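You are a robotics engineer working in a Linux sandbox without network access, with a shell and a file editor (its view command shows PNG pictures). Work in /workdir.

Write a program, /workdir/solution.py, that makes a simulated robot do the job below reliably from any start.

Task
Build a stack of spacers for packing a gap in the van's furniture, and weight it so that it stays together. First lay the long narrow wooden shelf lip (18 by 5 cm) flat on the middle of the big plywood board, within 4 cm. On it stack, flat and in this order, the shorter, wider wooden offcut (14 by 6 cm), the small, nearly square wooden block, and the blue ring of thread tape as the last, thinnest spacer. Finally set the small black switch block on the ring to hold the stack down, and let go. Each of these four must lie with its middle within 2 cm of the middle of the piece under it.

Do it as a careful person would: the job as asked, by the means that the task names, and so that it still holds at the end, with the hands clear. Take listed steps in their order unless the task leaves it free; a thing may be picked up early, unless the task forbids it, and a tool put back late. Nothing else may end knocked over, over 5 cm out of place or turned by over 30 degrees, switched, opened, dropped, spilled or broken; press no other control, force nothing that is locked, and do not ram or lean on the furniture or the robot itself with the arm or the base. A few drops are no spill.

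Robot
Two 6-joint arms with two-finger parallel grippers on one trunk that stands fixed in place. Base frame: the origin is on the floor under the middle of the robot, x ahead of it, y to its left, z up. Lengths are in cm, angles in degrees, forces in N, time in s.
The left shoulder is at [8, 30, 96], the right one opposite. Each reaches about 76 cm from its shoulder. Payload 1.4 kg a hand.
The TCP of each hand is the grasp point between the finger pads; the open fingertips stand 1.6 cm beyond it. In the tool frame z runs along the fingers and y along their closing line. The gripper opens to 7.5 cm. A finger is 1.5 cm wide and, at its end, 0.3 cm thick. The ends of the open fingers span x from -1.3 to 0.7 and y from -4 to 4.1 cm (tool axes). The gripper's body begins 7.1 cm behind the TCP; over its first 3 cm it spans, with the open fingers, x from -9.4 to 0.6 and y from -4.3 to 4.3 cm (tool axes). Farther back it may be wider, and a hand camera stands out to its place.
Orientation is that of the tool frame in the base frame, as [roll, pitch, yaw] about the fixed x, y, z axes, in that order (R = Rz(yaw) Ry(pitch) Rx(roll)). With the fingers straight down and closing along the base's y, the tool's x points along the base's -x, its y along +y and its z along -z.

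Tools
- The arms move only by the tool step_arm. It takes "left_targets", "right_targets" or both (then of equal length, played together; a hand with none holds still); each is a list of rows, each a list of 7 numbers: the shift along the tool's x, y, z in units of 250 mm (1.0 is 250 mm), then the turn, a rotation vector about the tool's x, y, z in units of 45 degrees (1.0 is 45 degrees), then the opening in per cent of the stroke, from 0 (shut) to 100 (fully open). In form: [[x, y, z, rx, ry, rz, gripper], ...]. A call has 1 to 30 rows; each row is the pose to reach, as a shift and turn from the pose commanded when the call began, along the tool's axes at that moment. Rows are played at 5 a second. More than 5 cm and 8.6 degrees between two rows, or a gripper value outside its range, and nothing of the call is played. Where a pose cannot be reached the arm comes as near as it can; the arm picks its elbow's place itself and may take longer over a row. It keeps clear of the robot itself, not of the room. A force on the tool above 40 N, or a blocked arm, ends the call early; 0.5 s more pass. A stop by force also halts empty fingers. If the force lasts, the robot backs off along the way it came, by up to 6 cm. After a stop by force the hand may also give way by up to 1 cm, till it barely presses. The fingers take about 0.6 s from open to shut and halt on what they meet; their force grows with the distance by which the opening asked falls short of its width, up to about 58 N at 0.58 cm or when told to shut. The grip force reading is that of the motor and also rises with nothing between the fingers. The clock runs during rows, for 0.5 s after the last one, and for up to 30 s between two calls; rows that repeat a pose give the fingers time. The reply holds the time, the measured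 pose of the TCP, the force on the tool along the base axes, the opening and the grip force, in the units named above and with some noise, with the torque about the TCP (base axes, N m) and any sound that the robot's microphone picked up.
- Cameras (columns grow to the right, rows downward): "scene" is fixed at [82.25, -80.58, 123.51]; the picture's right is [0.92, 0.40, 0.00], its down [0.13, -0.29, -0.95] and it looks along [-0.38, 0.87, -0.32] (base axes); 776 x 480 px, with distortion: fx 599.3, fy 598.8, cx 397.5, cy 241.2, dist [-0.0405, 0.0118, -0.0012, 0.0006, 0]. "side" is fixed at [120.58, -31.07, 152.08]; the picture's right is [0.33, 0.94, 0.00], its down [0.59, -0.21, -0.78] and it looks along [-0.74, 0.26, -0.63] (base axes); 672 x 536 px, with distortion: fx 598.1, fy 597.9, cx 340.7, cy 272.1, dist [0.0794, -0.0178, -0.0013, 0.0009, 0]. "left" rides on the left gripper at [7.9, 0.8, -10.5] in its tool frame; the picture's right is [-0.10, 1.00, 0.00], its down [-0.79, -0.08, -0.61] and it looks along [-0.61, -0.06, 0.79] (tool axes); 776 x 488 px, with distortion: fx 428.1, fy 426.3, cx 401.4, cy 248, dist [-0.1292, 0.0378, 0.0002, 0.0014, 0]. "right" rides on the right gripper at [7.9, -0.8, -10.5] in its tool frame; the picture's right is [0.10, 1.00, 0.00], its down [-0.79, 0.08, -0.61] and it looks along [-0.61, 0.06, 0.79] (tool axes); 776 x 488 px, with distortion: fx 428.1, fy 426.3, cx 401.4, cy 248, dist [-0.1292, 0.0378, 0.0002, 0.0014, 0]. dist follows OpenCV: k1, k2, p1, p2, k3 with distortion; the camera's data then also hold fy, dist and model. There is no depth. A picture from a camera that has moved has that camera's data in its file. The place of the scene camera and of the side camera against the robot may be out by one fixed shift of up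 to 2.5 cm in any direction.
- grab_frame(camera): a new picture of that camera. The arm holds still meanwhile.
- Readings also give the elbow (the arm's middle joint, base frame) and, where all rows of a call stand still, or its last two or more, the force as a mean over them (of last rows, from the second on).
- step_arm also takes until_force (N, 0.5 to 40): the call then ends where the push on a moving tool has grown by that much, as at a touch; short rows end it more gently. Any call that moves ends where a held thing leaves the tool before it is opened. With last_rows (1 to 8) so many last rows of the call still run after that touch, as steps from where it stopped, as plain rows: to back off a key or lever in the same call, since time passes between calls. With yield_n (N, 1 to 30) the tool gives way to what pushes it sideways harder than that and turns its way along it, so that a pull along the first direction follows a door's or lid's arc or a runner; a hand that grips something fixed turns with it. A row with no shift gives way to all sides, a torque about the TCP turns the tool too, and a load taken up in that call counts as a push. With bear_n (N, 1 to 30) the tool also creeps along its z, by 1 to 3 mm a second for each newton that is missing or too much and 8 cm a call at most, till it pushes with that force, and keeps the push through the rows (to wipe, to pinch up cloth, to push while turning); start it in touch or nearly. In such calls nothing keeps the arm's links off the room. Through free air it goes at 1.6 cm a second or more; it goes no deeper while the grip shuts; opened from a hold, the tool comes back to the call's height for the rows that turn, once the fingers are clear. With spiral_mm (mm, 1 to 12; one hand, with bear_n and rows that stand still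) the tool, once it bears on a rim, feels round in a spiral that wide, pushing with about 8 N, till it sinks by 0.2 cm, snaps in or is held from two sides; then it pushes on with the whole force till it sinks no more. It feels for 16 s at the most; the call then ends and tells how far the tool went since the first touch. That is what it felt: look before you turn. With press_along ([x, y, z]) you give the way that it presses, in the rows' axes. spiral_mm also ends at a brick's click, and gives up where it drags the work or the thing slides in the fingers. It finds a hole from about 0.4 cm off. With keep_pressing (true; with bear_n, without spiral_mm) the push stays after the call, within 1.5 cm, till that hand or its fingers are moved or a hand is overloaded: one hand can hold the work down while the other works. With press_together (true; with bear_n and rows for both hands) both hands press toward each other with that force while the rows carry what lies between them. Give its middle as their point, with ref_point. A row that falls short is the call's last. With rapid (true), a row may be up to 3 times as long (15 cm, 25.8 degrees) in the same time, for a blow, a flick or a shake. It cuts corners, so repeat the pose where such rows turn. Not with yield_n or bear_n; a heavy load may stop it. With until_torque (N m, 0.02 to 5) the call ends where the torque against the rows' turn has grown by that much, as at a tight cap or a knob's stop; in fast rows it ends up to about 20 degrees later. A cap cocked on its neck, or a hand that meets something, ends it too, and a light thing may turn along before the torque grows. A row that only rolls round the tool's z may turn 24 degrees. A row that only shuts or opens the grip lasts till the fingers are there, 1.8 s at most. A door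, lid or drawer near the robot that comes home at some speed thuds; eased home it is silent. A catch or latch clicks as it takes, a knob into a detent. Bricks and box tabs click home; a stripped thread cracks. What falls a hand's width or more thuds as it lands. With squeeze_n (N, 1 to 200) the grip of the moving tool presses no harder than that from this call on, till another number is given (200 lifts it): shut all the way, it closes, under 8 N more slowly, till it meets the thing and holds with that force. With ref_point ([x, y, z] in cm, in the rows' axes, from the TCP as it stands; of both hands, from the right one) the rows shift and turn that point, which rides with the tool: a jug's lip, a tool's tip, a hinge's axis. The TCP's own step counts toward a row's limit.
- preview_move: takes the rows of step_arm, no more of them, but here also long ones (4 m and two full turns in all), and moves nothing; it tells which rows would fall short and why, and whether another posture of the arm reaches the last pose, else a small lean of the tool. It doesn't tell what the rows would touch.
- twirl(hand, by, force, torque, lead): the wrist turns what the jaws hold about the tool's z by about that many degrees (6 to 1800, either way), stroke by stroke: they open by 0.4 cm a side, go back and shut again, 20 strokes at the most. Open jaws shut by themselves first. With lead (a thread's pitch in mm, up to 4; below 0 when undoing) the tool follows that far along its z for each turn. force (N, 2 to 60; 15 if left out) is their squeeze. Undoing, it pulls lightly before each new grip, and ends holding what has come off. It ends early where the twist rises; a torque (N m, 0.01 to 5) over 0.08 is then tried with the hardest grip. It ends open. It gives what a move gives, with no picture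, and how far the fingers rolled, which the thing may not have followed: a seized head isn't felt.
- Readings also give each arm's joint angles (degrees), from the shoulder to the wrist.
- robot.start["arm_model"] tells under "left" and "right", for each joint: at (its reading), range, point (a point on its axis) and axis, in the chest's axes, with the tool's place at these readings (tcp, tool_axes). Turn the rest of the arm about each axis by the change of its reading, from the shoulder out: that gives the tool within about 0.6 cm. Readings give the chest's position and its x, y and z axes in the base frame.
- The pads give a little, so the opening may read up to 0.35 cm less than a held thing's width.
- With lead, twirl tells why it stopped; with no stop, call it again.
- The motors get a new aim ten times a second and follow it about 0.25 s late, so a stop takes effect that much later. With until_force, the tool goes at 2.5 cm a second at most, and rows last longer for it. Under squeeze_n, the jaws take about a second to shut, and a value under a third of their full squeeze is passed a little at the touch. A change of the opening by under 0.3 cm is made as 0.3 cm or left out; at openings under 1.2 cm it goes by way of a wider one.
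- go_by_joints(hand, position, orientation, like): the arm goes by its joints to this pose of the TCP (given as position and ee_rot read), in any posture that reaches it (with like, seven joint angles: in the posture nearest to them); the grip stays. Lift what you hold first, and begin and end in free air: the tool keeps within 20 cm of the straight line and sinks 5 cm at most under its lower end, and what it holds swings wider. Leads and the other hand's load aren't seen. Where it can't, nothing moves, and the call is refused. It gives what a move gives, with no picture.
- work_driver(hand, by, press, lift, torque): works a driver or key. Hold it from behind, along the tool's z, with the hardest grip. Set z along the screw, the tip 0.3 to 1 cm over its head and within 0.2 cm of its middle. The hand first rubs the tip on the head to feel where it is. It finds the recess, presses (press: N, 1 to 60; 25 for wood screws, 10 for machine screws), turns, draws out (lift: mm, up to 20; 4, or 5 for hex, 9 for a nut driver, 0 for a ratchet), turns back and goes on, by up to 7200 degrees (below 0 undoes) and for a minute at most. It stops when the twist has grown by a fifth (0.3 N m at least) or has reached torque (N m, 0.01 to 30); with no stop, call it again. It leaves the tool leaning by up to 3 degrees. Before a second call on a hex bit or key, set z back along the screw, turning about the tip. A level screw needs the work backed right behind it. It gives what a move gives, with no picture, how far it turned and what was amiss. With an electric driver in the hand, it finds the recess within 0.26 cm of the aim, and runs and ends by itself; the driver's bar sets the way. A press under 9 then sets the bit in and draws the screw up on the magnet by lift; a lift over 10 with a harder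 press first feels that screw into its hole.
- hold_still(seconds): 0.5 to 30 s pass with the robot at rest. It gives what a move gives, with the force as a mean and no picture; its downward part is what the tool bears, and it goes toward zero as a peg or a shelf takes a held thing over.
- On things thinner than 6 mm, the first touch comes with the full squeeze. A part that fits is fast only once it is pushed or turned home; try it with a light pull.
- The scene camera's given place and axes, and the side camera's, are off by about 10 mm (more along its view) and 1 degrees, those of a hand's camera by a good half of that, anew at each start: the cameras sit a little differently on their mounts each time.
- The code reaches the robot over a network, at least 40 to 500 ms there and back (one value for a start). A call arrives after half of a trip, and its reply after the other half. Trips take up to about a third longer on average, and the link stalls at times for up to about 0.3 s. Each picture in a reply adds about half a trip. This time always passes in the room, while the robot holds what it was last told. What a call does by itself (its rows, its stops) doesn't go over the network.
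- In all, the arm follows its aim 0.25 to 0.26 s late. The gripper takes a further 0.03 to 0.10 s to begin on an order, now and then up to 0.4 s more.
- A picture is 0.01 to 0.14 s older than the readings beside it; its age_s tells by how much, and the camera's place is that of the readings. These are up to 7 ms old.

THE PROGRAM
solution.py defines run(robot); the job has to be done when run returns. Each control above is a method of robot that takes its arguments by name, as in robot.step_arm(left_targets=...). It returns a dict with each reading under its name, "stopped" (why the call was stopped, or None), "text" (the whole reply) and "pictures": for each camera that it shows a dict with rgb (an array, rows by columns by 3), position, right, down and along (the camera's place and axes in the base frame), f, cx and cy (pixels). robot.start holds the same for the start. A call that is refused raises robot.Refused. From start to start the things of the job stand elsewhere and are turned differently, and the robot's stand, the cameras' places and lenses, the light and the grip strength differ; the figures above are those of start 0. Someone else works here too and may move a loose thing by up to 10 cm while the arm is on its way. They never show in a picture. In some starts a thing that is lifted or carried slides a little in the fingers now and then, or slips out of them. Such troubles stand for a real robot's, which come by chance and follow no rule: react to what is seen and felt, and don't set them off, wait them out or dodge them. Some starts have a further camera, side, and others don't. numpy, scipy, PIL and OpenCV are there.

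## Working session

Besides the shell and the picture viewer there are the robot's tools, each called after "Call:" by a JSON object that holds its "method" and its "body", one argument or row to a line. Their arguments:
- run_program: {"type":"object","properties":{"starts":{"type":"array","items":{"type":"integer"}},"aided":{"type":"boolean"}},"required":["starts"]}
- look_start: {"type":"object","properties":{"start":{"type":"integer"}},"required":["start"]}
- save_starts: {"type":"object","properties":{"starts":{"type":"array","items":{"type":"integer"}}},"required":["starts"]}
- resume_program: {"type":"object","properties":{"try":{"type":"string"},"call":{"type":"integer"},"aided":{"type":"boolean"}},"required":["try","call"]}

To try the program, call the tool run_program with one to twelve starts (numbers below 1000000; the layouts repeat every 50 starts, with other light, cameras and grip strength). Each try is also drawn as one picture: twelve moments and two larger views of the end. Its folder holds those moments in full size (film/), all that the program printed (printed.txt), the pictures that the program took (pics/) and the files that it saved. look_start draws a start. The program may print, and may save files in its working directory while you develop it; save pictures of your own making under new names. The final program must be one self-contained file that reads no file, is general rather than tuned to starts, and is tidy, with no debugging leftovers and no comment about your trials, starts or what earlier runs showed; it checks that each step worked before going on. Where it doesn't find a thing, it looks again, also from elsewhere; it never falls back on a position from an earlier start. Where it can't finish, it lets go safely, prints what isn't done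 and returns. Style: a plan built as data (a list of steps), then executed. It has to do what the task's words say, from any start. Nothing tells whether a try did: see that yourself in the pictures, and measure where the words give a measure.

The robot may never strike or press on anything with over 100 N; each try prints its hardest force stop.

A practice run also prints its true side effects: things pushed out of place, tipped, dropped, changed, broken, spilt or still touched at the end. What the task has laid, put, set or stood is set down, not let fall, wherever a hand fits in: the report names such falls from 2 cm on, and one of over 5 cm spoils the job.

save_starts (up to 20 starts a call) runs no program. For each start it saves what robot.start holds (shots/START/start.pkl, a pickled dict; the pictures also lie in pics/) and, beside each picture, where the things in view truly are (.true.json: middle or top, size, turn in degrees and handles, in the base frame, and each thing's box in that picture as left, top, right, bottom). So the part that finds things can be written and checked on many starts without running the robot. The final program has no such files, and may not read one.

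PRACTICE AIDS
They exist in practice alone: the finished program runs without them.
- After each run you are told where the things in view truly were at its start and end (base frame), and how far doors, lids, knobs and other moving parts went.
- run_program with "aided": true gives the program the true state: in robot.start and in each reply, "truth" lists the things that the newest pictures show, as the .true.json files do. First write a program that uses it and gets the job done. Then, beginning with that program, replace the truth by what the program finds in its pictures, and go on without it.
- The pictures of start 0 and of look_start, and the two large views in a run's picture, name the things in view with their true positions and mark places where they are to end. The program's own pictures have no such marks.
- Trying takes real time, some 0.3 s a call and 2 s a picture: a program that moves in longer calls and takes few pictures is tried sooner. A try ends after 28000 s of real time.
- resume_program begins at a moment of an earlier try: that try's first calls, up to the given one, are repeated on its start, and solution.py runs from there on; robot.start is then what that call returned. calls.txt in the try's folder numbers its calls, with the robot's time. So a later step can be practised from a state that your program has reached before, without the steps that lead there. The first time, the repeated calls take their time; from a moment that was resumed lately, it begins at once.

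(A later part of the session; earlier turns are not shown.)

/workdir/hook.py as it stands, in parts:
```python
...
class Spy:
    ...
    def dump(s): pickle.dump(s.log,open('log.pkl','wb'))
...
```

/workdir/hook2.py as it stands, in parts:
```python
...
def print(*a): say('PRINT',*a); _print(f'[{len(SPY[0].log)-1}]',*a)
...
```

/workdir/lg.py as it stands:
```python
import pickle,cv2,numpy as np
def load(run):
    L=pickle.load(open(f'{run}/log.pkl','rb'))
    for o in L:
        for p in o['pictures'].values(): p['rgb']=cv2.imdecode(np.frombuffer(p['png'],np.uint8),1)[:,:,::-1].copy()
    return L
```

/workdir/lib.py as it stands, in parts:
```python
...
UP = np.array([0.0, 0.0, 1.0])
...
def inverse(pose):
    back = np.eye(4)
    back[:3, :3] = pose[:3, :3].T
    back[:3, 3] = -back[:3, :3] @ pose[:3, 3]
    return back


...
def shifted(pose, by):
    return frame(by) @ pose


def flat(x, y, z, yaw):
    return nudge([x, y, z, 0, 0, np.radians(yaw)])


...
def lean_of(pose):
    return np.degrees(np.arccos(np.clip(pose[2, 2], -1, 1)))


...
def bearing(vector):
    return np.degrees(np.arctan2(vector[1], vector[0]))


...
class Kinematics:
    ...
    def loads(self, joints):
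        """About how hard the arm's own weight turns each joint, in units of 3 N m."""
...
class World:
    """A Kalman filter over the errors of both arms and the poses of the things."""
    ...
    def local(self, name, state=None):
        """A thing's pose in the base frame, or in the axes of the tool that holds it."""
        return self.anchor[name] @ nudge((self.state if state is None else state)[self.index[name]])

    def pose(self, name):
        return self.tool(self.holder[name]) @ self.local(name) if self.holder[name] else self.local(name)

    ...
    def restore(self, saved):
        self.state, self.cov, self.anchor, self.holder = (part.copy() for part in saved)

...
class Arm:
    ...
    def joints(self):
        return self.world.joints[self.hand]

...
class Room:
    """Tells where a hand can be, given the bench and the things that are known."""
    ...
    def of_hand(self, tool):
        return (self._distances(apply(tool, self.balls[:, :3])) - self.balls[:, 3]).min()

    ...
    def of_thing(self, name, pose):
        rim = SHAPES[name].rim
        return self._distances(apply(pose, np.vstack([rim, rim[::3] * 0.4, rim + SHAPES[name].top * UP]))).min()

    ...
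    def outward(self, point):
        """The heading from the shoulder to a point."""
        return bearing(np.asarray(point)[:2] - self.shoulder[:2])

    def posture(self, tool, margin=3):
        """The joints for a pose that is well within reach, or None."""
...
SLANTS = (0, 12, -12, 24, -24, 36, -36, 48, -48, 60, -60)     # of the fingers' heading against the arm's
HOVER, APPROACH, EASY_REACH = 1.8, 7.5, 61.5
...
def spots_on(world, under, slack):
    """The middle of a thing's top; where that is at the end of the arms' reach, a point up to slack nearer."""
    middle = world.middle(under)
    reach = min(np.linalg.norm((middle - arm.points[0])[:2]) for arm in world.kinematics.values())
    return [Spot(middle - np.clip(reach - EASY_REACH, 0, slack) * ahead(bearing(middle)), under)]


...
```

```bash
cd /workdir && ls runs | tail; sed -n 1,215p runs/011_start7/notes.txt | cut -c1-190
```

```text
009_start126
009_start130
009_start135
009_start139
009_start158
010_start0
010_start2
011_start0
011_start2
011_start7
3 4s look l   |  
6 8s look r   |  
9 16s look l  boa0.99/43 off0.99/21 rin0.94/11 swi0.84/9 |  
14 34s look r  boa1.00/36 off0.96/23 rin0.85/10 lip0.98/20 blo1.00/17 |  
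19 50s look l  boa0.95/35 lip0.94/70 | lip=66/70 N65/70 T65/70 
32 77s look l  boa1.00/43 off1.00/21 rin0.96/11 swi0.91/9 blo1.00/11 lip1.00/19 |  
32 77s GRIP lip left at [60.88 34.3  90.  ] yaw 51 hd 51 tilt 43 short 7.1 edge 46.2
36 90s look l  lip0.95/29 | lip=27/29 
39 93s look l  lip0.95/32 | lip=25/31 N31/32 T29/32 
42 97s look l  lip0.94/35 | lip=30/35 N33/35 T33/35 
44 101s gripped lip 4.96 of 4.97
47 104s look l  lip0.92/23 | lip=21/23 S20/23 
52 116s look l  boa0.86/51 off0.94/24 rin1.00/37 swi1.00/13 blo0.84/34 lip0.98/23 | lip=23/23 boa=44/51 N45/51 T45/51 
52 116s   seen lip [-0.09  0.46  0.74] lean 1.1  true [64.1 -1. ] 92.3 tilt 1
55 118s look l  boa0.94/45 off0.84/24 rin0.99/37 swi0.99/17 blo0.87/34 lip0.99/23 | lip=23/23 boa=42/45 N42/44 T42/44 
55 118s   seen lip [-0.11  0.13  0.14] lean 0.6  true [64.  -1.3] 91.8 tilt 1
56 120s   felt lip [ 0.02 -0.02  0.02] lean 0.2 
56 120s   felt lip [ 0.02 -0.02  0.02] lean 0.2 
57 120s look l  boa0.94/44 off0.82/23 rin0.98/38 swi0.94/17 blo0.88/34 lip0.98/23 | lip=23/23 boa=41/44 N43/44 T41/43 
57 120s   seen lip [ 0.06 -0.01  0.03] lean 0.1  true [64.2 -1.4] 91.8 tilt 0
57 120s RELEASE lip left
61 126s look l  boa0.94/53 off0.97/21 rin0.99/31 swi0.69/5 blo0.85/30 lip0.89/31 | boa=50/53 N50/53 T49/53 lip=28/31 N28/31 T29/31 
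61 126s GRIP offcut right at [ 62.58 -28.41  89.99] yaw -0 hd -0 tilt 46 short 5.7 edge 46.2
66 136s look r  boa0.80/25 off0.94/29 blo0.99/18 lip1.00/21 | off=27/29 N27/29 T29/29 
69 139s look r  boa1.00/21 off0.91/32 blo0.98/8 lip1.00/17 | off=29/32 N29/32 T30/32 
71 142s look r  boa1.00/20 off0.96/31 lip0.99/14 | off=30/31 
73 146s gripped offcut 5.95 of 5.97
76 149s look r  boa0.96/20 off0.96/27 blo1.00/13 lip0.96/20 | off=26/27 
80 155s look r  boa0.95/37 off0.91/27 rin0.99/26 swi0.75/11 lip0.94/46 | off=24/27 S25/26 lip=43/46 N42/46 T43/46 
80 155s   seen offcut [-0.09 -0.34  1.23] lean 1.0  true [64.2 -1.8] 94.7 tilt 1
83 157s look r  boa0.95/41 off0.80/27 rin0.99/30 swi0.80/10 lip0.90/44 | off=21/27 S18/19 lip=40/44 N38/43 T42/44 
83 157s   seen offcut [ 0.06 -0.21  0.21] lean 0.4  true [64.4 -1.7] 93.9 tilt 1
86 160s look r  boa0.95/36 off0.96/27 rin1.00/24 swi0.81/10 lip0.96/46 | off=26/27 lip=44/46 N44/46 T43/45 
86 160s   seen offcut [ 0.09 -0.01  1.15] lean 0.6  true [64.4 -1.5] 94.7 tilt 1
89 164s   felt offcut [ 0.04 -0.1   0.02] lean 0.2 
89 164s   felt offcut [ 0.04 -0.1   0.02] lean 0.2 
90 164s look r  boa0.80/41 off0.79/27 rin0.92/32 swi0.80/11 blo0.39/4 lip0.99/44 | off=20/27 S18/27 lip=38/43 N41/44 T43/44 
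90 164s   seen offcut [-0.08  0.1   0.06] lean 0.3  true [64.2 -1.3] 93.7 tilt 0
90 164s RELEASE offcut right
94 169s look r  boa0.83/35 off0.95/32 rin0.98/22 swi0.71/15 lip0.96/38 | off=30/32 N30/32 T30/32 lip=36/38 N36/38 T37/38 
94 169s GRIP block right at [ 52.79 -11.81  90.  ] yaw 90 hd -0 tilt 58 short 0.8 edge 46.2
97 174s look r  boa0.85/26 off0.96/12 rin1.00/20 blo0.90/34 lip0.96/26 | blo=31/34 N31/34 T26/35 
100 177s look r  boa0.94/30 off0.79/10 rin0.81/24 blo0.88/44 lip0.93/24 | blo=38/44 N40/43 T40/43 
103 179s look r  boa0.87/27 off1.00/9 rin0.85/24 blo0.91/42 lip0.99/22 | blo=38/42 N39/42 T40/42 
106 183s look r  boa0.89/10 off0.86/6 rin0.85/15 blo0.94/31 lip0.69/20 | off=3/8 N5/6 blo=26/30 N28/31 T29/31 
108 185s look r  boa0.98/10 off0.85/6 rin0.85/14 blo0.86/43 lip0.77/12 | blo=26/30 N26/30 T37/43 
112 189s look r  boa0.79/14 off0.60/5 rin0.96/14 blo0.88/30 lip0.89/21 | blo=26/30 N26/29 T27/29 
114 192s gripped block 6.94 of 6.98
117 195s look r  boa0.92/23 off0.84/5 rin1.00/22 blo0.90/29 lip1.00/18 | blo=26/29 S32/36 
121 202s look r  boa0.81/9 off0.80/44 blo0.88/29 lip0.96/51 | blo=25/29 S25/29 off=35/44 N36/44 T27/52 
121 202s   seen block [-0.22  0.01  1.61] lean 1.5  true [64.1 -1.1] 97.1 tilt 3
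124 204s look r  boa0.73/13 off0.95/51 blo0.93/29 lip0.95/55 | blo=27/29 S26/29 off=48/51 N47/50 T46/51 
124 204s   seen block [ 0.01 -0.08  0.57] lean 0.3  true [64.3 -1.2] 96.1 tilt 1
126 207s   felt block [0.06 0.01 0.11] lean 0.1 
127 208s   felt block [ 0.11 -0.01  0.12] lean 0.6 
128 208s look r  boa0.73/16 off0.88/47 rin1.00/3 blo0.90/28 lip0.96/60 | blo=26/28 S26/28 off=42/47 N43/47 T43/48 
128 208s   seen block [0.12 0.01 0.08] lean 0.7  true [64.4 -1.1] 95.6 tilt 1
128 208s RELEASE block right
132 214s look r  boa0.97/10 off0.96/21 swi0.76/7 blo0.64/43 lip0.90/32 | off=19/20 blo=28/43 N23/43 T28/45 
132 214s GRIP ring right at [52.89  0.1  90.  ] yaw 0 hd 33 tilt 58 short 0.8 edge 46.2
135 222s look r  boa0.96/38 off0.98/15 rin0.99/21 swi0.93/14 blo0.91/8 lip0.94/30 | rin=21/21 swi=8/14 N13/14 
138 225s look r  boa0.97/37 off0.87/14 rin0.95/24 swi0.89/12 blo0.88/5 lip0.98/29 | rin=23/24 
141 228s look r  boa1.00/23 off0.89/12 rin0.99/20 swi0.96/11 blo0.88/6 lip0.96/22 | rin=20/20 
143 233s gripped ring 5.31 of 5.41
146 236s look r  boa0.97/42 off1.00/15 rin0.99/14 swi0.93/14 blo0.99/6 lip0.93/20 | rin=14/14 
150 242s look r  boa0.95/11 rin0.92/14 blo0.87/40 lip0.98/6 | rin=13/14 blo=34/40 N34/39 T30/38 
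150 242s   seen ring [-0.07  0.1   1.88] lean 0.4  true [64.5 -0.9] 100.3 tilt 0
152 244s look r  boa0.85/16 off0.89/5 rin0.97/14 blo0.94/53 lip0.89/21 | rin=14/14 blo=50/53 N50/53 T48/55 
152 244s   seen ring [-0.07 -0.07  0.58] lean 0.4  true [64.5 -1.1] 98.9 tilt 1
156 248s   felt ring [0.02 0.22 0.03] lean 0.5 
157 250s   felt ring [ 0.11 -0.05 -0.04] lean 0.5 
161 254s   felt ring [ 0.09 -0.    0.08] lean 0.3 
162 255s   felt ring [ 0.15 -0.01  0.07] lean 0.5 
166 259s   felt ring [ 0.13  0.16 -0.02] lean 0.5 
166 259s   felt ring [ 0.13  0.16 -0.02] lean 0.5 
170 263s   felt ring [0.05 0.12 0.06] lean 0.4 
171 264s   felt ring [-0.04  0.13 -0.01] lean 0.2 
174 268s   felt ring [0.05 0.01 0.1 ] lean 0.1 
175 269s   felt ring [-0.05  0.03  0.06] lean 0.3 
176 269s look r  boa1.00/15 off0.98/7 rin1.00/14 blo0.89/49 lip0.89/24 | rin=14/14 blo=43/49 N44/49 T46/48 
176 269s   seen ring [-0.   -0.1   0.03] lean 0.3  true [64.6 -1.1] 98.4 tilt 0
179 272s   felt ring [0.06 0.03 0.04] lean 0.3 
180 273s   felt ring [0.09 0.07 0.04] lean 0.4 
184 277s   felt ring [0.06 0.06 0.04] lean 0.3 
185 278s   felt ring [0.15 0.04 0.05] lean 0.6 
189 282s   felt ring [0.05 0.07 0.05] lean 0.3 
190 283s   felt ring [0.05 0.06 0.03] lean 0.5 
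191 283s look r  boa1.00/15 off0.98/7 rin0.98/14 blo0.92/49 lip0.87/24 | rin=14/14 blo=45/49 N45/49 T46/48 
191 283s   seen ring [ 0.09 -0.05  0.03] lean 0.5  true [64.7 -1. ] 98.4 tilt 0
191 283s RELEASE ring right
195 289s look r  boa0.98/17 off0.98/6 rin0.95/22 blo0.98/38 lip0.85/21 | rin=15/23 N11/22 T21/22 blo=37/38 
195 289s GRIP switch left at [53.18 12.36 89.99] yaw 91 hd 1 tilt 68 short 1.0 edge 46.2
200 301s look l  boa0.97/32 off0.81/21 rin0.97/6 swi0.95/19 blo0.81/11 lip0.93/17 | swi=14/19 N17/19 T18/19 
203 304s look l  boa0.57/61 off0.70/22 rin0.47/4 swi0.93/24 blo0.88/9 lip0.73/18 | boa=35/60 N36/60 T22/48 swi=22/24 N22/24 T22/24 
206 307s look l  boa0.61/46 off0.72/24 rin0.47/4 swi0.75/24 blo0.61/9 lip0.67/18 | boa=24/61 N32/61 T28/47 off=18/24 N20/24 T19/24 swi=14/24 N15/24 T18/24 
209 311s look l  off0.50/36 swi0.61/29 blo0.85/6 | boa=6/38 N6/38 T11/38 off=12/20 N12/20 T10/18 swi=15/29 N18/29 T14/29 lip=8/15 N9/16 T10/19 LOST ['board', 'lip']
211 323s gripped switch 5.45 of 5.46
214 327s look l  off0.61/35 rin0.81/11 swi0.80/16 blo0.87/14 | swi=13/16 S13/16 
219 342s look r  off0.97/14 rin0.86/11 swi0.68/8 blo0.95/14 lip0.91/17 |  
222 351s look r   |  
226 366s look r  off1.00/18 rin0.82/11 blo0.95/14 lip0.83/18 |  
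229 376s look r   |  
233 390s look r  off0.89/15 rin0.95/13 blo0.89/14 lip0.70/18 |  
233 390s PRINT Trouble: I can't find the plywood board
236 398s look r  off0.97/14 rin0.85/11 swi0.63/9 blo0.90/14 lip0.89/17 |  
239 408s look r   |  
243 424s look r  off1.00/18 rin0.85/11 blo0.99/14 lip0.79/18 |  
246 434s look r   |  
250 447s look r  off0.91/15 rin0.94/13 blo0.89/14 lip0.67/18 |  
250 447s PRINT Trouble: I can't find the plywood board
253 456s look r  off0.98/14 rin0.82/11 swi0.56/10 blo0.95/14 lip0.90/17 |  
256 466s look r   |  
260 482s look r  off1.00/18 rin0.84/11 blo0.97/14 lip0.83/18 |  
263 493s look r   |  
267 508s look r  off0.90/15 rin0.94/13 blo0.91/14 lip0.82/18 |  
267 508s PRINT Trouble: I can't find the plywood board
270 518s look r  off1.00/14 rin0.83/11 swi0.60/9 blo0.94/14 lip0.93/16 |  
273 528s look r   |  
277 545s look r  off1.00/18 rin0.87/11 blo0.97/14 lip0.81/18 |  
280 556s look r   |  
284 570s look r  off0.91/15 rin0.93/13 blo0.90/14 lip0.74/19 |  
284 570s PRINT Trouble: I can't find the plywood board
287 580s look r  off0.97/14 rin0.88/11 swi0.72/9 blo0.94/14 lip0.92/16 |  
290 591s look r   |  
294 608s look r  off1.00/18 rin0.86/11 blo0.96/14 lip0.83/18 |  
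297 619s look r   |  
301 634s look r  off0.89/15 rin0.95/13 blo0.88/14 lip0.70/18 |  
301 634s PRINT Trouble: I can't find the plywood board
304 644s look r  off1.00/14 rin0.84/11 swi0.48/8 blo0.95/14 lip0.94/16 |  
307 654s look r   |  
311 671s look r  off1.00/18 rin0.86/11 blo0.96/14 lip0.81/18 |  
314 682s look r   |  
318 696s look r  off0.89/15 rin0.95/13 blo0.85/14 lip0.73/19 |  
318 696s PRINT Trouble: I can't find the plywood board
321 706s look r  off0.97/14 rin0.85/11 swi0.66/10 blo0.95/14 lip0.92/16 |  
324 717s look r   |  
328 733s look r  off1.00/18 rin0.86/11 blo0.99/14 lip0.80/18 |  
331 743s look r   |  
335 756s look r  off0.91/15 rin0.95/13 blo0.90/14 lip0.69/18 |  
335 756s PRINT Trouble: I can't find the plywood board
338 765s look r  off1.00/14 rin0.88/11 swi0.60/9 blo0.91/14 lip0.93/16 |  
341 774s look r   |  
345 790s look r  off1.00/18 rin0.89/11 blo0.97/14 lip0.83/18 |  
348 800s look r   |  
352 813s look r  off0.83/15 rin0.95/13 blo0.92/14 lip0.75/18 |  
352 813s PRINT Trouble: I can't find the plywood board
355 822s look r  off0.97/14 rin0.87/11 swi0.57/8 blo0.94/14 lip0.94/16 |  
358 832s look r   |  
362 848s look r  off1.00/18 rin0.90/11 blo0.96/14 lip0.87/16 boa1.00/28 |  
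367 864s look l  off0.77/15 swi0.90/16 lip0.73/14 boa0.68/40 | swi=15/16 S9/16 off=10/17 N12/15 T11/17 
367 864s   seen switch [-0.18 -0.12  1.87] lean 0.1  true [52.7  7.8] 91.7 tilt 3
370 866s look l  off0.74/9 rin0.91/4 swi0.67/16 | swi=11/16 S10/16 lip=6/13 N6/13 T5/13 boa=20/59 N26/60 T23/48 LOST ['lip', 'board']
370 866s   seen switch [-0.01  0.1   0.49] lean 0.4  true [52.8  7.9] 90.4 tilt 3
371 874s   felt switch [ 0.09 -0.05  0.06] lean 0.4 
372 875s   felt switch [ 0.02 -0.16  0.06] lean 0.5 
373 875s look l  off0.61/7 rin0.85/4 swi0.58/16 | swi=9/16 S8/16 
373 875s   seen switch [ 0.01 -0.16  0.06] lean 0.5  true [52.9  7.8] 90.0 tilt 2
373 875s RELEASE switch left
377 880s look l  off0.86/12 rin0.93/10 swi0.65/21 blo0.87/11 | swi=14/21 N14/21 T14/22 
380 888s look l  off0.95/20 rin0.83/12 swi1.00/8 blo0.86/14 |  
385 911s look r  off0.94/14 rin0.81/11 blo0.95/14 |  
390 933s look l  swi0.71/8 |  
395 952s look r   |  
400 972s look l  off0.90/17 rin0.88/11 swi0.98/9 blo0.83/13 |  
405 994s look r  off1.00/18 rin0.91/11 swi1.00/9 blo0.96/14 lip0.94/18 |  
410 1013s look l  swi0.88/9 | swi=5/9 N6/9 T8/9 
415 1031s look r   |  
420 1049s look l  off0.88/21 rin0.84/14 swi0.87/11 blo0.69/12 lip0.77/17 | lip=9/19 N13/17 T12/17 
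425 1070s look r  off0.89/15 rin0.94/13 swi0.65/8 blo0.90/14 lip0.85/20 | lip=10/21 N17/20 T15/20 
425 1070s PRINT Trouble: I can't find the plywood board
430 1092s look l  off0.92/20 rin0.90/12 swi0.84/8 blo0.91/14 lip0.61/15 |  
435 1113s look r  off0.99/14 rin0.84/11 blo0.95/14 lip0.78/17 |  
440 1134s look l  swi0.86/8 lip0.56/3 |  
445 1154s look r   |  
450 1173s look l  off0.90/18 rin0.90/10 swi0.80/9 blo0.87/13 lip0.83/17 | lip=9/16 N14/17 T12/15 
455 1194s look r  off1.00/18 rin0.89/11 swi0.82/9 blo0.95/14 lip0.89/18 | lip=7/18 N16/18 T16/18 
460 1214s look l  swi0.87/9 lip0.80/3 |  
465 1232s look r   |  
470 1252s look l  off0.93/21 rin0.91/14 swi0.83/11 blo0.74/12 lip0.78/17 | lip=8/18 N13/17 T13/17 
475 1274s look r  off0.89/15 rin0.94/13 swi0.79/8 blo0.89/14 lip0.92/20 | lip=12/19 N19/20 T16/20 
475 1274s PRINT Trouble: I can't find the plywood board
480 1295s look l  off0.95/20 rin0.92/12 swi0.84/8 blo0.90/14 lip0.86/14 | lip=5/14 N12/14 T9/13 
485 1318s look r  off0.96/14 rin0.89/11 blo0.95/14 lip1.00/17 | lip=8/16 N16/17 T17/17 
490 1340s look l  swi0.83/8 |  
495 1360s look r   |  
500 1379s look l  off0.94/17 rin0.91/10 swi0.80/9 blo0.80/13 lip0.91/17 | lip=7/18 N15/17 T15/17 
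505 1400s look r  off1.00/18 rin0.89/11 swi0.95/9 blo0.99/14 lip0.82/18 |  
510 1420s look l  swi0.94/9 |  
515 1438s look r   |  
520 1456s look l  off0.90/21 rin0.93/14 swi0.89/11 blo0.83/12 lip0.79/19 | lip=11/19 N15/19 T15/19 
525 1478s look r  off0.89/15 rin0.92/13 swi0.91/8 blo0.91/14 lip0.90/18 boa1.00/24 |  
525 1478s GRIP switch left at [52.78  7.68 89.86] yaw 64 hd -28 tilt 68 short 1.0 edge 45.9
530 1492s look l  off0.69/17 rin0.89/9 swi0.96/19 blo0.88/12 boa0.99/25 | swi=11/19 N9/19 T18/19 
533 1495s look l  off0.74/8 rin0.95/10 swi0.68/23 blo0.78/11 boa0.73/41 | rin=8/10 N9/10 T9/10 swi=16/23 N16/23 T16/23 blo=9/11 N8/10 T9/10 boa=21/54 N22/54 T29/41 
536 1500s look l  rin0.85/9 swi0.68/29 lip0.40/4 | rin=5/9 N8/9 swi=14/28 N19/29 T17/29 boa=18/56 N24/59 T13/41 LOST ['board']
537 1500s look l  rin0.85/9 swi0.71/29 lip0.39/4 | swi=20/29 N17/28 T20/29 
538 1500s look l  rin0.84/9 swi0.65/29 lip0.44/4 | swi=19/29 N16/28 T18/29 
539 1500s look l  rin0.84/9 swi0.65/29 lip0.29/4 | swi=19/29 N19/28 T18/29 
540 1500s look l  rin0.85/9 swi0.65/29 lip0.60/4 | swi=19/29 N18/29 T17/29 
540 1500s PRINT Trouble: the fingers don't get round the switch block
544 1518s look l  off0.92/20 rin0.94/12 swi0.93/8 blo0.91/14 lip0.80/15 boa0.99/28 | swi=4/8 N8/8 
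544 1518s GRIP ring right at [64.43 -1.14 98.46] yaw -6 hd 27 tilt 61 short 1.0 edge 45.9
549 1533s look r  rin0.96/14 blo0.92/33 lip0.80/12 boa0.99/9 | rin=14/14 lip=4/11 N9/12 T9/12 
552 1537s look r  off0.99/4 rin0.82/21 blo0.91/41 lip0.87/19 boa0.99/14 | rin=17/21 N16/21 T18/22 
555 1540s look r  off0.91/14 rin0.90/29 blo0.79/49 lip0.83/24 boa1.00/16 | rin=26/29 N26/29 T19/28 
557 1545s gripped ring 5.31 of 5.41
560 1548s look r  rin0.94/22 blo0.92/41 lip0.77/13 boa1.00/10 | rin=21/22 
564 1552s look r  rin1.00/22 blo0.83/55 lip0.72/4 boa1.00/10 | rin=22/22 blo=46/55 N46/56 T41/55 
564 1552s   seen ring [ 0.16 -0.25  1.64] lean 0.6  true [64.7 -1.4] 100.1 tilt 1
566 1554s look r  off0.88/24 rin1.00/22 blo0.95/40 lip0.82/15 boa1.00/7 | rin=22/22 blo=38/40 N38/40 T44/54 
566 1554s   seen ring [-0.05 -0.06  0.53] lean 0.4  true [64.5 -1.2] 99.0 tilt 1
568 1557s   felt ring [-0.03  0.04 -0.1 ] lean 0.1 
568 1557s   felt ring [-0.03  0.04 -0.1 ] lean 0.1 
569 1557s look r  off0.86/27 rin0.97/22 blo0.87/37 lip0.94/24 boa1.00/4 | rin=22/22 blo=32/37 N32/37 T35/43 
569 1557s   seen ring [-0.01  0.01 -0.03] lean 0.1  true [64.5 -1.1] 98.4 tilt 0
```

```bash
cd /workdir && cat mont.py; cat dev.py; ls runs/011_start7/looks | head -50 | tr '\n' ' '; python3 - <<'E'
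import cv2,numpy as np
ims=[cv2.imread(f'runs/011_start7/looks/{n:03d}.jpg') for n in (191,195,203,206)]
cv2.imwrite('v/a.png',np.vstack([np.hstack(ims[:2]),np.hstack(ims[2:])]))
E
```

```text
import cv2, numpy as np, sys
def mont(ims, cols, w=None):
    if w: ims=[cv2.resize(i,(w,int(i.shape[0]*w/i.shape[1])),interpolation=cv2.INTER_AREA) for i in ims]
    H=max(i.shape[0] for i in ims); W=max(i.shape[1] for i in ims)
    rows=(len(ims)+cols-1)//cols
    o=np.zeros((rows*H,cols*W,3),np.uint8)
    for k,i in enumerate(ims):
        r,c=divmod(k,cols); o[r*H:r*H+i.shape[0],c*W:c*W+i.shape[1]]=i
    return o
if __name__=='__main__':
    out=sys.argv[1]; cols=int(sys.argv[2]); w=int(sys.argv[3])
    ims=[]
    for f in sys.argv[4:]:
        i=cv2.imread(f); cv2.putText(i,f[-32:],(5,18),0,0.6,(0,255,255),2); ims.append(i)
    cv2.imwrite(out,mont(ims,cols,w or None))
from lib import *
import pickle,glob,sys,time
from lg import load
from mont import mont
np.set_printoptions(precision=2,suppress=True,linewidth=220)
NAMES={'plywood offcut':'board','shelf lip':'lip','bamboo offcut':'offcut','mounting block':'block','thread tape':'ring','switch block':'switch'}
def truth_of(o):
    T=o['truth'] if isinstance(o['truth'],list) else o['truth']['things']
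    return {NAMES[t['name']]:flat(t['centre'][0],t['centre'][1],t['foot_top_z'][0],t['yaw']-(42 if NAMES[t['name']]=='board' else 0)) for t in T if t['name'] in NAMES}
def draw(w,pic,hand,names=None,s=1,text=''):
    im=cv2.resize(pic.rgb[:,:,::-1].astype(np.uint8),None,fx=s,fy=s,interpolation=cv2.INTER_CUBIC)
    names=names or list(w.anchor)+['fingers']
    st=w._strokes(pic,hand,names)
    if len(st.owner):
        a,b=w._pixels(pic,hand,st,np.array([st.a,st.b]),w.state); n,off,cl,wo=w._measure(pic,hand,st,2.5)
        for p,q,o,c,k in zip(a,b,off,cl,wo):
            if k>0: cv2.line(im,tuple((((p*.75+q*.25)+.5)*s*16-8).astype(int).tolist()),tuple((((p*.25+q*.75)+.5)*s*16-8).astype(int).tolist()),(0,255,0) if abs(o)<1.5 and c>.3 else (0,0,255),1,cv2.LINE_AA,4)
    cs=cv2.findContours(cv2.resize(pic.hidden,None,fx=s,fy=s),cv2.RETR_EXTERNAL,cv2.CHAIN_APPROX_SIMPLE)[0]; cv2.drawContours(im,cs,-1,(120,60,0),1)
    cv2.putText(im,text,(5,20),0,.6,(0,255,255),2)
    return im
import json
def layout(s):
    T={}
    for f in sorted(glob.glob(f'/workdir/shots/{s}/pics/*.true.json')): T.update(truth_of({'truth':json.load(open(f))}))
    return T
def start_of(s): return pickle.load(open(f'/workdir/shots/{s}/start.pkl','rb'))
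003.jpg 006.jpg 009.jpg 014.jpg 019.jpg 032.jpg 036.jpg 039.jpg 042.jpg 047.jpg 052.jpg 055.jpg 057.jpg 061.jpg 066.jpg 069.jpg 071.jpg 076.jpg 080.jpg 083.jpg 086.jpg 090.jpg 094.jpg 097.jpg 100.jpg 103.jpg 106.jpg 108.jpg 112.jpg 117.jpg 121.jpg 124.jpg 128.jpg 132.jpg 135.jpg 138.jpg 141.jpg 146.jpg 150.jpg 152.jpg 176.jpg 191.jpg 195.jpg 200.jpg 203.jpg 206.jpg 209.jpg 214.jpg 219.jpg 222.jpg 
```

View /workdir/v/a.png

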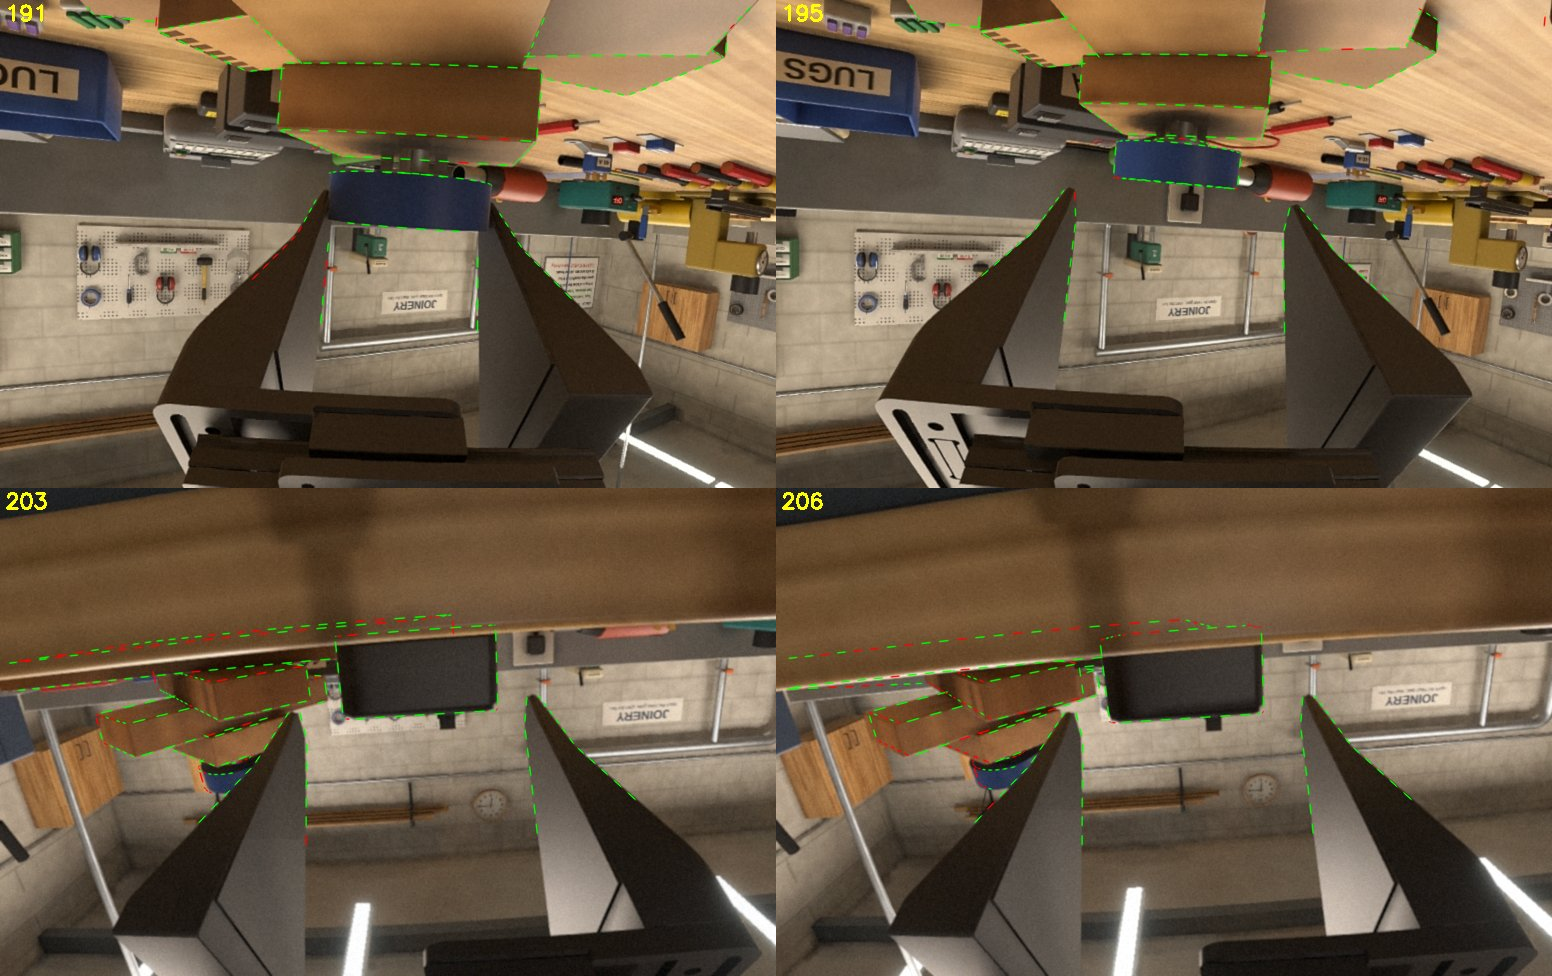

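```bash
cd /workdir && cat lg.py; cat > j1.py <<'E'
from dev import *
L=pickle.load(open('runs/011_start7/log.pkl','rb'))
pickle.dump(L[:230],open('/tmp/l7.pkl','wb'))
h='right'; prev=None
for i in range(150,196):
    e=L[i]; b=pickle.loads(L[i+1]['before'])
    if e['call']=='step_arm':
        a=b['arms'][h]['aim']; j=b['joints'][h]
        if prev is not None: print(i,len(e['args'][h+'_targets']),'daim',a-prev[0],'dj',j-prev[1],'lag',a-j)
        prev=a.copy(),j.copy()
print(j)
for i in (191,195):
    T=L[i]['truth']; T=T if isinstance(T,list) else T['things']
    print([(t['name'],t['centre'],t['foot_top_z'],t['tilt']) for t in T if t['name'] in('thread tape','mounting block')])
E
OMP_NUM_THREADS=1 python3 j1.py
```

```text
import pickle,cv2,numpy as np
def load(run):
    L=pickle.load(open(f'{run}/log.pkl','rb'))
    for o in L:
        for p in o['pictures'].values(): p['rgb']=cv2.imdecode(np.frombuffer(p['png'],np.uint8),1)[:,:,::-1].copy()
    return L
153 2 daim [ 0.   -0.25  1.16 -1.03  0.    0.  ] dj [-0.07 -0.41  1.88 -1.77 -0.12 -0.18] lag [-0.13 -0.87  0.58 -0.87  0.36 -0.09]
154 2 daim [ 0.47 -0.04  0.    0.   -0.    0.4 ] dj [ 0.22  0.04 -0.09  0.15  0.09  0.11] lag [ 0.11 -0.95  0.67 -1.03  0.27  0.2 ]
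155 2 daim [-0.39 -0.03  0.05 -0.04  0.    0.  ] dj [-0.19  0.02 -0.02 -0.    0.01  0.01] lag [-0.08 -1.01  0.73 -1.07  0.26  0.19]
156 3 daim [ 0.36 -0.27  1.42 -1.2   0.    0.  ] dj [ 0.26 -0.56  1.81 -1.95  0.04  0.03] lag [ 0.02 -0.72  0.35 -0.32  0.22  0.16]
157 3 daim [-0.34  1.5   0.    0.72  0.    0.  ] dj [-0.25 -0.16  0.44 -0.29  0.01  0.13] lag [-0.07  0.93 -0.1   0.68  0.2   0.03]
158 2 daim [ 0.29  0.36 -2.55  1.55  0.   -0.35] dj [ 0.15  0.69 -2.22  2.23  0.02 -0.18] lag [ 0.06  0.6  -0.42  0.    0.18 -0.15]
159 2 daim [-0.27 -1.61  1.15 -1.02 -0.42  0.37] dj [-0.12 -0.01  0.34 -0.42 -0.13  0.05] lag [-0.09 -1.    0.39 -0.59 -0.11  0.17]
160 2 daim [ 0.   -0.04 -1.07  0.93  0.    0.  ] dj [-0.01 -0.18 -0.94  0.82 -0.02  0.02] lag [-0.09 -0.86  0.26 -0.47 -0.09  0.16]
161 5 daim [ 0.   -0.24  2.44 -2.05  0.    0.  ] dj [-0.   -0.14  1.78 -1.74 -0.01  0.  ] lag [-0.08 -0.95  0.92 -0.79 -0.08  0.15]
162 3 daim [ 0.   -0.07  0.38 -0.25  0.    0.  ] dj [-0.03 -0.24  0.67 -0.73 -0.02 -0.05] lag [-0.05 -0.78  0.63 -0.31 -0.06  0.2 ]
163 2 daim [ 0.26  1.88 -2.6   2.11  0.37  0.  ] dj [ 0.1   0.16 -0.78  1.13  0.    0.02] lag [ 0.11  0.94 -1.18  0.68  0.31  0.18]
164 2 daim [ 0.    0.04 -0.17  0.14  0.01  0.  ] dj [ 0.03 -0.03  0.04 -0.    0.02  0.02] lag [ 0.08  1.01 -1.39  0.82  0.3   0.17]
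165 2 daim [ 0.    0.06 -0.22  0.17  0.    0.  ] dj [-0.    0.04 -0.06  0.03 -0.   -0.  ] lag [ 0.09  1.04 -1.54  0.96  0.3   0.17]
166 3 daim [ 0.    0.    2.76 -2.11  0.    0.  ] dj [ 0.08  0.14  0.4  -0.95  0.16  0.01] lag [ 0.01  0.9   0.82 -0.2   0.14  0.15]
167 2 daim [-0.24  0.07 -2.99  2.28 -0.4   0.  ] dj [-0.19  0.61 -1.74  1.95 -0.36 -0.05] lag [-0.04  0.36 -0.43  0.13  0.1   0.2 ]
168 2 daim [ 0.24 -1.76  1.65 -1.03  0.39  0.  ] dj [ 0.13 -0.52  1.05 -0.93  0.18  0.15] lag [ 0.07 -0.88  0.17  0.03  0.31  0.05]
169 2 daim [ 0.    0.   -1.48  0.92  0.   -0.34] dj [-0.09 -0.12 -0.79  0.91  0.11  0.01] lag [ 0.16 -0.75 -0.52  0.05  0.21 -0.3 ]
170 4 daim [ 0.   -0.21  2.77 -1.95 -0.35  0.01] dj [ 0.1  -0.29  1.88 -1.99 -0.1  -0.03] lag [ 0.06 -0.67  0.36  0.09 -0.04 -0.26]
171 3 daim [ 0.    1.53  0.23  0.47  0.   -0.05] dj [ 0.03 -0.05  0.11  0.15 -0.12 -0.16] lag [ 0.03  0.91  0.48  0.41  0.08 -0.15]
172 2 daim [-0.22  0.31 -2.88  1.38  0.35  0.4 ] dj [-0.19  0.89 -2.38  1.99 -0.02  0.13] lag [ 0.    0.33 -0.02 -0.2   0.45  0.11]
173 2 daim [ 0.21 -1.61  1.23 -0.6   0.03  0.  ] dj [ 0.15 -0.21  0.29 -0.29  0.24  0.04] lag [ 0.06 -1.07  0.92 -0.5   0.24  0.07]
174 3 daim [ 0.   -0.3   1.5  -1.21 -0.39 -0.38] dj [-0.1  -0.38  1.22 -1.03 -0.24 -0.2 ] lag [ 0.15 -0.99  1.2  -0.68  0.09 -0.11]
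175 3 daim [ 0.   -0.09  0.45 -0.34  0.37  0.36] dj [ 0.08 -0.62  1.37 -0.96  0.15  0.11] lag [ 0.07 -0.47  0.29 -0.06  0.32  0.15]
177 2 daim [ 0.15  1.87 -2.98  1.93  0.18  0.09] dj [ 0.08  0.84 -2.66  2.02  0.08  0.03] lag [ 0.14  0.57 -0.02 -0.15  0.42  0.21]
178 2 daim [ 0.   -1.49  1.23 -0.55 -0.01  0.  ] dj [ 0.02 -0.14  0.47 -0.15  0.29  0.11] lag [ 0.12 -0.79  0.73 -0.55  0.12  0.1 ]
179 3 daim [ 0.   -0.22  1.39 -1.19 -0.36 -0.35] dj [ 0.05 -0.3   1.47 -1.57 -0.03 -0.11] lag [ 0.07 -0.71  0.65 -0.17 -0.21 -0.14]
180 2 daim [ 0.    0.    0.29  0.   -0.06  0.  ] dj [ 0.    0.05 -0.02 -0.13 -0.09 -0.05] lag [ 0.07 -0.76  0.96 -0.04 -0.18 -0.09]
181 2 daim [-0.21  1.67 -2.74  1.63 -0.03  0.34] dj [-0.12  0.41 -1.42  1.41  0.05  0.13] lag [-0.02  0.5  -0.36  0.18 -0.27  0.13]
182 2 daim [ 0.   -1.41  0.    0.02 -0.05  0.  ] dj [-0.14 -0.05 -0.75  0.62 -0.41 -0.12] lag [ 0.12 -0.86  0.39 -0.42  0.09  0.24]
183 2 daim [ 0.17 -0.05  1.2  -0.49  0.41 -0.02] dj [ 0.07 -0.2   1.44 -0.94  0.04  0.12] lag [ 0.22 -0.7   0.15  0.03  0.47  0.1 ]
184 2 daim [ 0.03 -0.22  1.24 -1.06  0.04  0.  ] dj [ 0.11 -0.13  0.61 -0.89  0.11 -0.02] lag [ 0.13 -0.79  0.79 -0.14  0.4   0.12]
185 3 daim [ 0.    0.    0.31 -0.2   0.01  0.  ] dj [-0.05 -0.12  0.44 -0.62  0.03  0.04] lag [ 0.19 -0.67  0.66  0.27  0.39  0.08]
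186 2 daim [ 0.    1.63 -2.7   1.58  0.   -0.33] dj [ 0.07  0.22 -1.73  1.71  0.08 -0.03] lag [ 0.12  0.74 -0.31  0.14  0.31 -0.22]
187 2 daim [0.   0.03 1.06 0.03 0.   0.  ] dj [ 0.   -0.09  0.9  -0.21 -0.06 -0.09] lag [ 0.11  0.86 -0.14  0.37  0.36 -0.13]
188 2 daim [ 0.    0.03 -0.99  0.07  0.    0.  ] dj [-0.03  0.62 -1.4   0.98  0.07  0.03] lag [ 0.14  0.27  0.26 -0.54  0.29 -0.16]
189 2 daim [ 0.   -1.71  2.21 -1.35 -0.46  0.  ] dj [ 0.   -0.65  1.83 -1.88 -0.16 -0.17] lag [ 0.14 -0.79  0.64 -0.01 -0.01  0.01]
190 3 daim [ 0.   -0.05  0.34 -0.23  0.44  0.3 ] dj [ 0.02 -0.29  0.72 -0.63  0.16  0.19] lag [ 0.12 -0.55  0.26  0.39  0.27  0.13]
192 3 daim [0. 0. 0. 0. 0. 0.] dj [ 0.01 -0.16  0.56 -0.2   0.02 -0.01] lag [ 0.1  -0.38 -0.3   0.58  0.25  0.13]
193 3 daim [0. 0. 0. 0. 0. 0.] dj [-0.03 -0.01 -0.06  0.47 -0.03  0.01] lag [ 0.14 -0.37 -0.24  0.11  0.28  0.12]
194 9 daim [ -0.26 -11.94  15.15  -2.9   -0.41   0.  ] dj [ -0.21 -11.44  14.57  -2.51  -0.4    0.01] lag [ 0.08 -0.88  0.34 -0.28  0.27  0.11]
[25.03 37.12 62.66 23.68 86.45 -2.35]
[('mounting block', [64.4, -1.1, 96.5], [95.6, 97.5], 0), ('thread tape', [64.7, -1.0, 99.2], [98.4, 100.0], 0)]
[('mounting block', [64.4, -1.1, 96.5], [95.6, 97.5], 0), ('thread tape', [64.8, -1.0, 99.2], [98.0, 100.3], 7)]
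```

```bash
cd /workdir && for s in 2 0; do grep -v "no place" runs/011_start$s/notes.txt | head -24 | cut -c1-170; done; cat > j2.py <<'E'
from dev import *
def revive(L,i):
    st=dict(L[0]); st['pictures']={c:dict(p,rgb=cv2.imdecode(np.frombuffer(p['png'],np.uint8),1)[:,:,::-1].copy()) for c,p in L[0]['pictures'].items()}
    w=World(st); b=pickle.loads(L[i]['before']); w.restore(b['saved']); w.joints,w.loads,w.opening,w.bench_edge,w.given_seat=b['joints'],b['loads'],b['opening'],b['edge'],b['given_seat']
    return w
if __name__=='__main__':
  for s in (2,0):
    L=pickle.load(open(f'runs/011_start{s}/log.pkl','rb')); w=revive(L,len(L)-1)
    h=w.holder['lip']; print(s,h,len(L),inverse(w.local('lip')),w.joints[h])
    tool=inverse(w.local('lip')); room=Room(w,h,without='lip',opening=7.5); sp=spots_on(w,'board',2.2)[0]
    for sl in SLANTS[:5]:
        g=flat(*sp.point,room.outward(sp.point)+sl-bearing(tool[:,2]-tool[:,0]))
        print(sl,room.of_hand(g@tool),room.of_thing('lip',shifted(g,UP)),room.posture(shifted(g@tool,HOVER*UP)))
E
OMP_NUM_THREADS=1 python3 j2.py
```

```text
3 4s look l   |  
6 9s look r *  |  
9 17s look l  boa1.00/40 lip0.94/31 off1.00/18 rin0.90/11 swi0.73/9 |  
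15 38s look r * boa1.00/36 lip1.00/7 off0.98/28 rin0.85/11 |  
15 38s GRIP lip left at [44.25 35.87 90.  ] yaw 17 hd 17 tilt 43 short 0.4 edge 37.1
21 54s look l  boa0.96/9 lip1.00/33 | lip=33/33 
24 58s look l  boa0.56/4 lip0.94/46 | lip=43/46 N45/46 T44/46 
27 62s look l  lip0.91/51 | lip=39/52 N47/51 T47/51 
29 67s gripped lip 4.95 of 4.97
32 71s look l  boa0.96/7 lip0.93/49 | lip=46/49 S45/49 
34 78s PRINT Not done: ['lip', 'offcut', 'block', 'ring', 'switch']
34 78s END board [55.88 -1.76 90.  ] lean 0.0
34 78s END lip [ 36.56  35.97 103.21] lean 28.4
34 78s END offcut [ 45.74 -32.07  90.  ] lean 0.0
34 78s END ring [43.14  0.01 90.  ] lean 0.0
34 78s END switch [43.05 12.03 90.  ] lean 0.0
3 4s look l   |  
6 8s look r   |  
9 16s look l  boa1.00/43 lip1.00/29 off1.00/21 blo1.00/15 rin0.94/10 swi0.92/8 |  
14 36s look r  boa1.00/36 lip1.00/15 off1.00/17 blo1.00/20 rin0.80/11 swi0.99/8 |  
14 36s GRIP lip left at [55.1  29.17 90.  ] yaw 36 hd 36 tilt 46 short 7.2 edge 46.1
19 49s look l  boa0.96/8 lip0.91/28 | lip=25/28 N27/28 T27/28 
21 52s look l  boa0.48/3 lip0.80/31 | lip=25/31 N24/31 T22/32 
23 54s look l  lip0.93/34 | lip=26/35 N26/35 T32/34 
25 57s look l  lip0.82/36 | lip=29/36 N29/35 T30/34 
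27 62s gripped lip 4.95 of 4.97
30 65s look l  lip0.89/23 | lip=20/23 S21/23 
34 74s look l  boa0.97/39 lip0.95/25 off0.93/27 blo0.87/33 rin1.00/39 swi0.88/13 | lip=15/23 S23/25 boa=38/39 
34 74s   seen lip [-0.3   0.51  0.55] lean 4.4  true [63.8 -5.8] 91.6 tilt 4
34 74s PRINT Trouble: the left arm can't reach there
39 93s PRINT Not done: ['lip', 'offcut', 'block', 'ring', 'switch']
39 93s END board [65.62 -6.97 90.  ] lean 0.0
39 93s END lip [ 42.85  35.94 100.96] lean 23.4
39 93s END offcut [ 60.51 -37.94  90.  ] lean 0.0
39 93s END block [ 52.85 -17.15  90.  ] lean 0.0
39 93s END ring [52.86 -5.12 90.  ] lean 0.0
39 93s END switch [52.81  6.94 89.99] lean 0.0
2 left 35 [[-0.73  0.01  0.68 -0.42]
 [ 0.    1.   -0.01  0.01]
 [-0.68 -0.   -0.73  1.65]
 [ 0.    0.    0.    1.  ]] [-11.4    6.16  80.93  76.31  87.39  -9.01]
0 0.13288981797982613 0.9969189864900687 [32.29 42.08 60.23 31.7  89.77  2.72]
12 0.13310581149178402 0.9975926350335231 [34.31 43.01 58.4  33.53 99.27 13.07]
-12 0.042798987523052556 0.9965620413789043 [30.26 42.99 58.54 33.29 80.23 -7.63]
24 0.13326311994090245 0.998345104596122 [ 36.21  45.99  52.67  39.01 108.36  23.89]
-24 0.13232168782667086 0.9963553481333736 [ 28.37  45.91  53.    38.52  71.1  -18.46]
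0 left 40 [[-0.78 -0.    0.62 -7.13]
 [-0.01  1.   -0.   -0.02]
 [-0.62 -0.01 -0.78  1.45]
 [ 0.    0.    0.    1.  ]] [-10.56   6.99  79.22  78.34  88.47  -8.06]
0 0.09203467324101045 0.9956554759421681 None
12 0.9406132304631516 0.9964555916888815 None
-12 -0.1378386867286321 0.9950574011745164 None
24 1.6290007844769292 0.9974227795171191 None
-24 -0.13780810355399753 0.9946875061231242 None
```

```bash
cd /workdir && cat > j3.py <<'E'
from j2 import *
L=pickle.load(open('runs/011_start0/log.pkl','rb'))
for i in range(25,35):
    w=revive(L,i+1); t=w.tool('left'); e=L[i]; b=pickle.loads(L[i+1]['before'])
    T=[x for x in (e['truth'] if isinstance(e.get('truth'),list) else e.get('truth',{}).get('things',[])) if x['name']=='shelf lip']
    print(i,e['call'][:4],t[:3,3],f'tilt {180-lean_of(t):.1f}',w.pose('lip')[:3,3],f"{lean_of(w.pose('lip')):.1f}",e.get('left_ft_force'),e.get('left_grip_force'),b['arms']['left']['aim']-w.joints['left'],[(x['centre'],x['foot_top_z'],x['tilt']) for x in T] if e['call'][0]=='g' else '')
ims=[cv2.imread(f'runs/011_start0/looks/{n:03d}.jpg') for n in (30,34)]
cv2.imwrite('v/a.png',np.hstack(ims))
E
OMP_NUM_THREADS=1 python3 j3.py
```

```text
25 grab [49.25 24.82 91.53] tilt 38.6 [54.93 28.87 88.9 ] 7.3 None None [-0.12  0.45 -0.15  0.18 -0.4   0.1 ] [([55.1, 29.1, 90.9], [90.0, 91.9], 0)]
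26 step [49.26 24.8  91.55] tilt 38.6 [54.93 28.87 88.9 ] 7.3 [-2.3, 0.3, 0.0] 11.0 [-0.13  0.46 -0.13  0.17 -0.38  0.03] 
27 step [49.26 24.8  91.55] tilt 38.6 [54.84 28.92 88.86] 7.4 [-2.9, 1.1, -0.2] 55.4 [-0.13  0.46 -0.13  0.17 -0.38  0.03] 
28 step [48.71 24.69 91.98] tilt 37.6 [54.21 28.83 89.17] 8.5 [-0.3, 1.9, -3.6] 55.4 [ 0.14 -1.41 -0.33 -0.3   0.43  0.04] 
29 step [48.27 24.75 95.75] tilt 36.7 [53.72 28.89 92.83] 9.6 [0.6, -0.6, -4.4] 55.8 [ 0.15 -1.07 -1.09 -0.08  0.55  0.11] 
30 grab [48.28 24.76 95.74] tilt 36.7 [53.83 28.96 92.84] 9.7 None None [ 0.15 -1.07 -1.09 -0.08  0.55  0.11] [([54.1, 29.3, 94.8], [93.5, 96.2], 3)]
31 step [47.92 24.84 97.41] tilt 36.3 [53.44 29.06 94.46] 10.2 [-0.7, 1.0, -4.2] 55.4 [ 0.12 -0.71 -1.33  0.06  0.47  0.14] 
32 step [57.48 -2.37 97.07] tilt 44.2 [63.66 -6.24 95.11] 1.8 [-6.0, 3.3, -3.9] 55.2 [ 0.1   0.19 -0.62 -1.65 -0.33 -0.44] 
33 step [57.42 -2.24 93.36] tilt 43.1 [63.56 -6.1  91.26] 2.9 [8.0, -5.1, 0.0] 54.8 [ 0.13 -2.02 -0.4  -1.63 -0.27 -0.25] 
34 grab [57.61 -2.12 93.21] tilt 43.0 [63.73 -5.97 92.32] 4.4 None None [ 0.13 -2.02 -0.4  -1.63 -0.27 -0.25] [([63.8, -5.8, 93.2], [91.6, 94.9], 4)]
```

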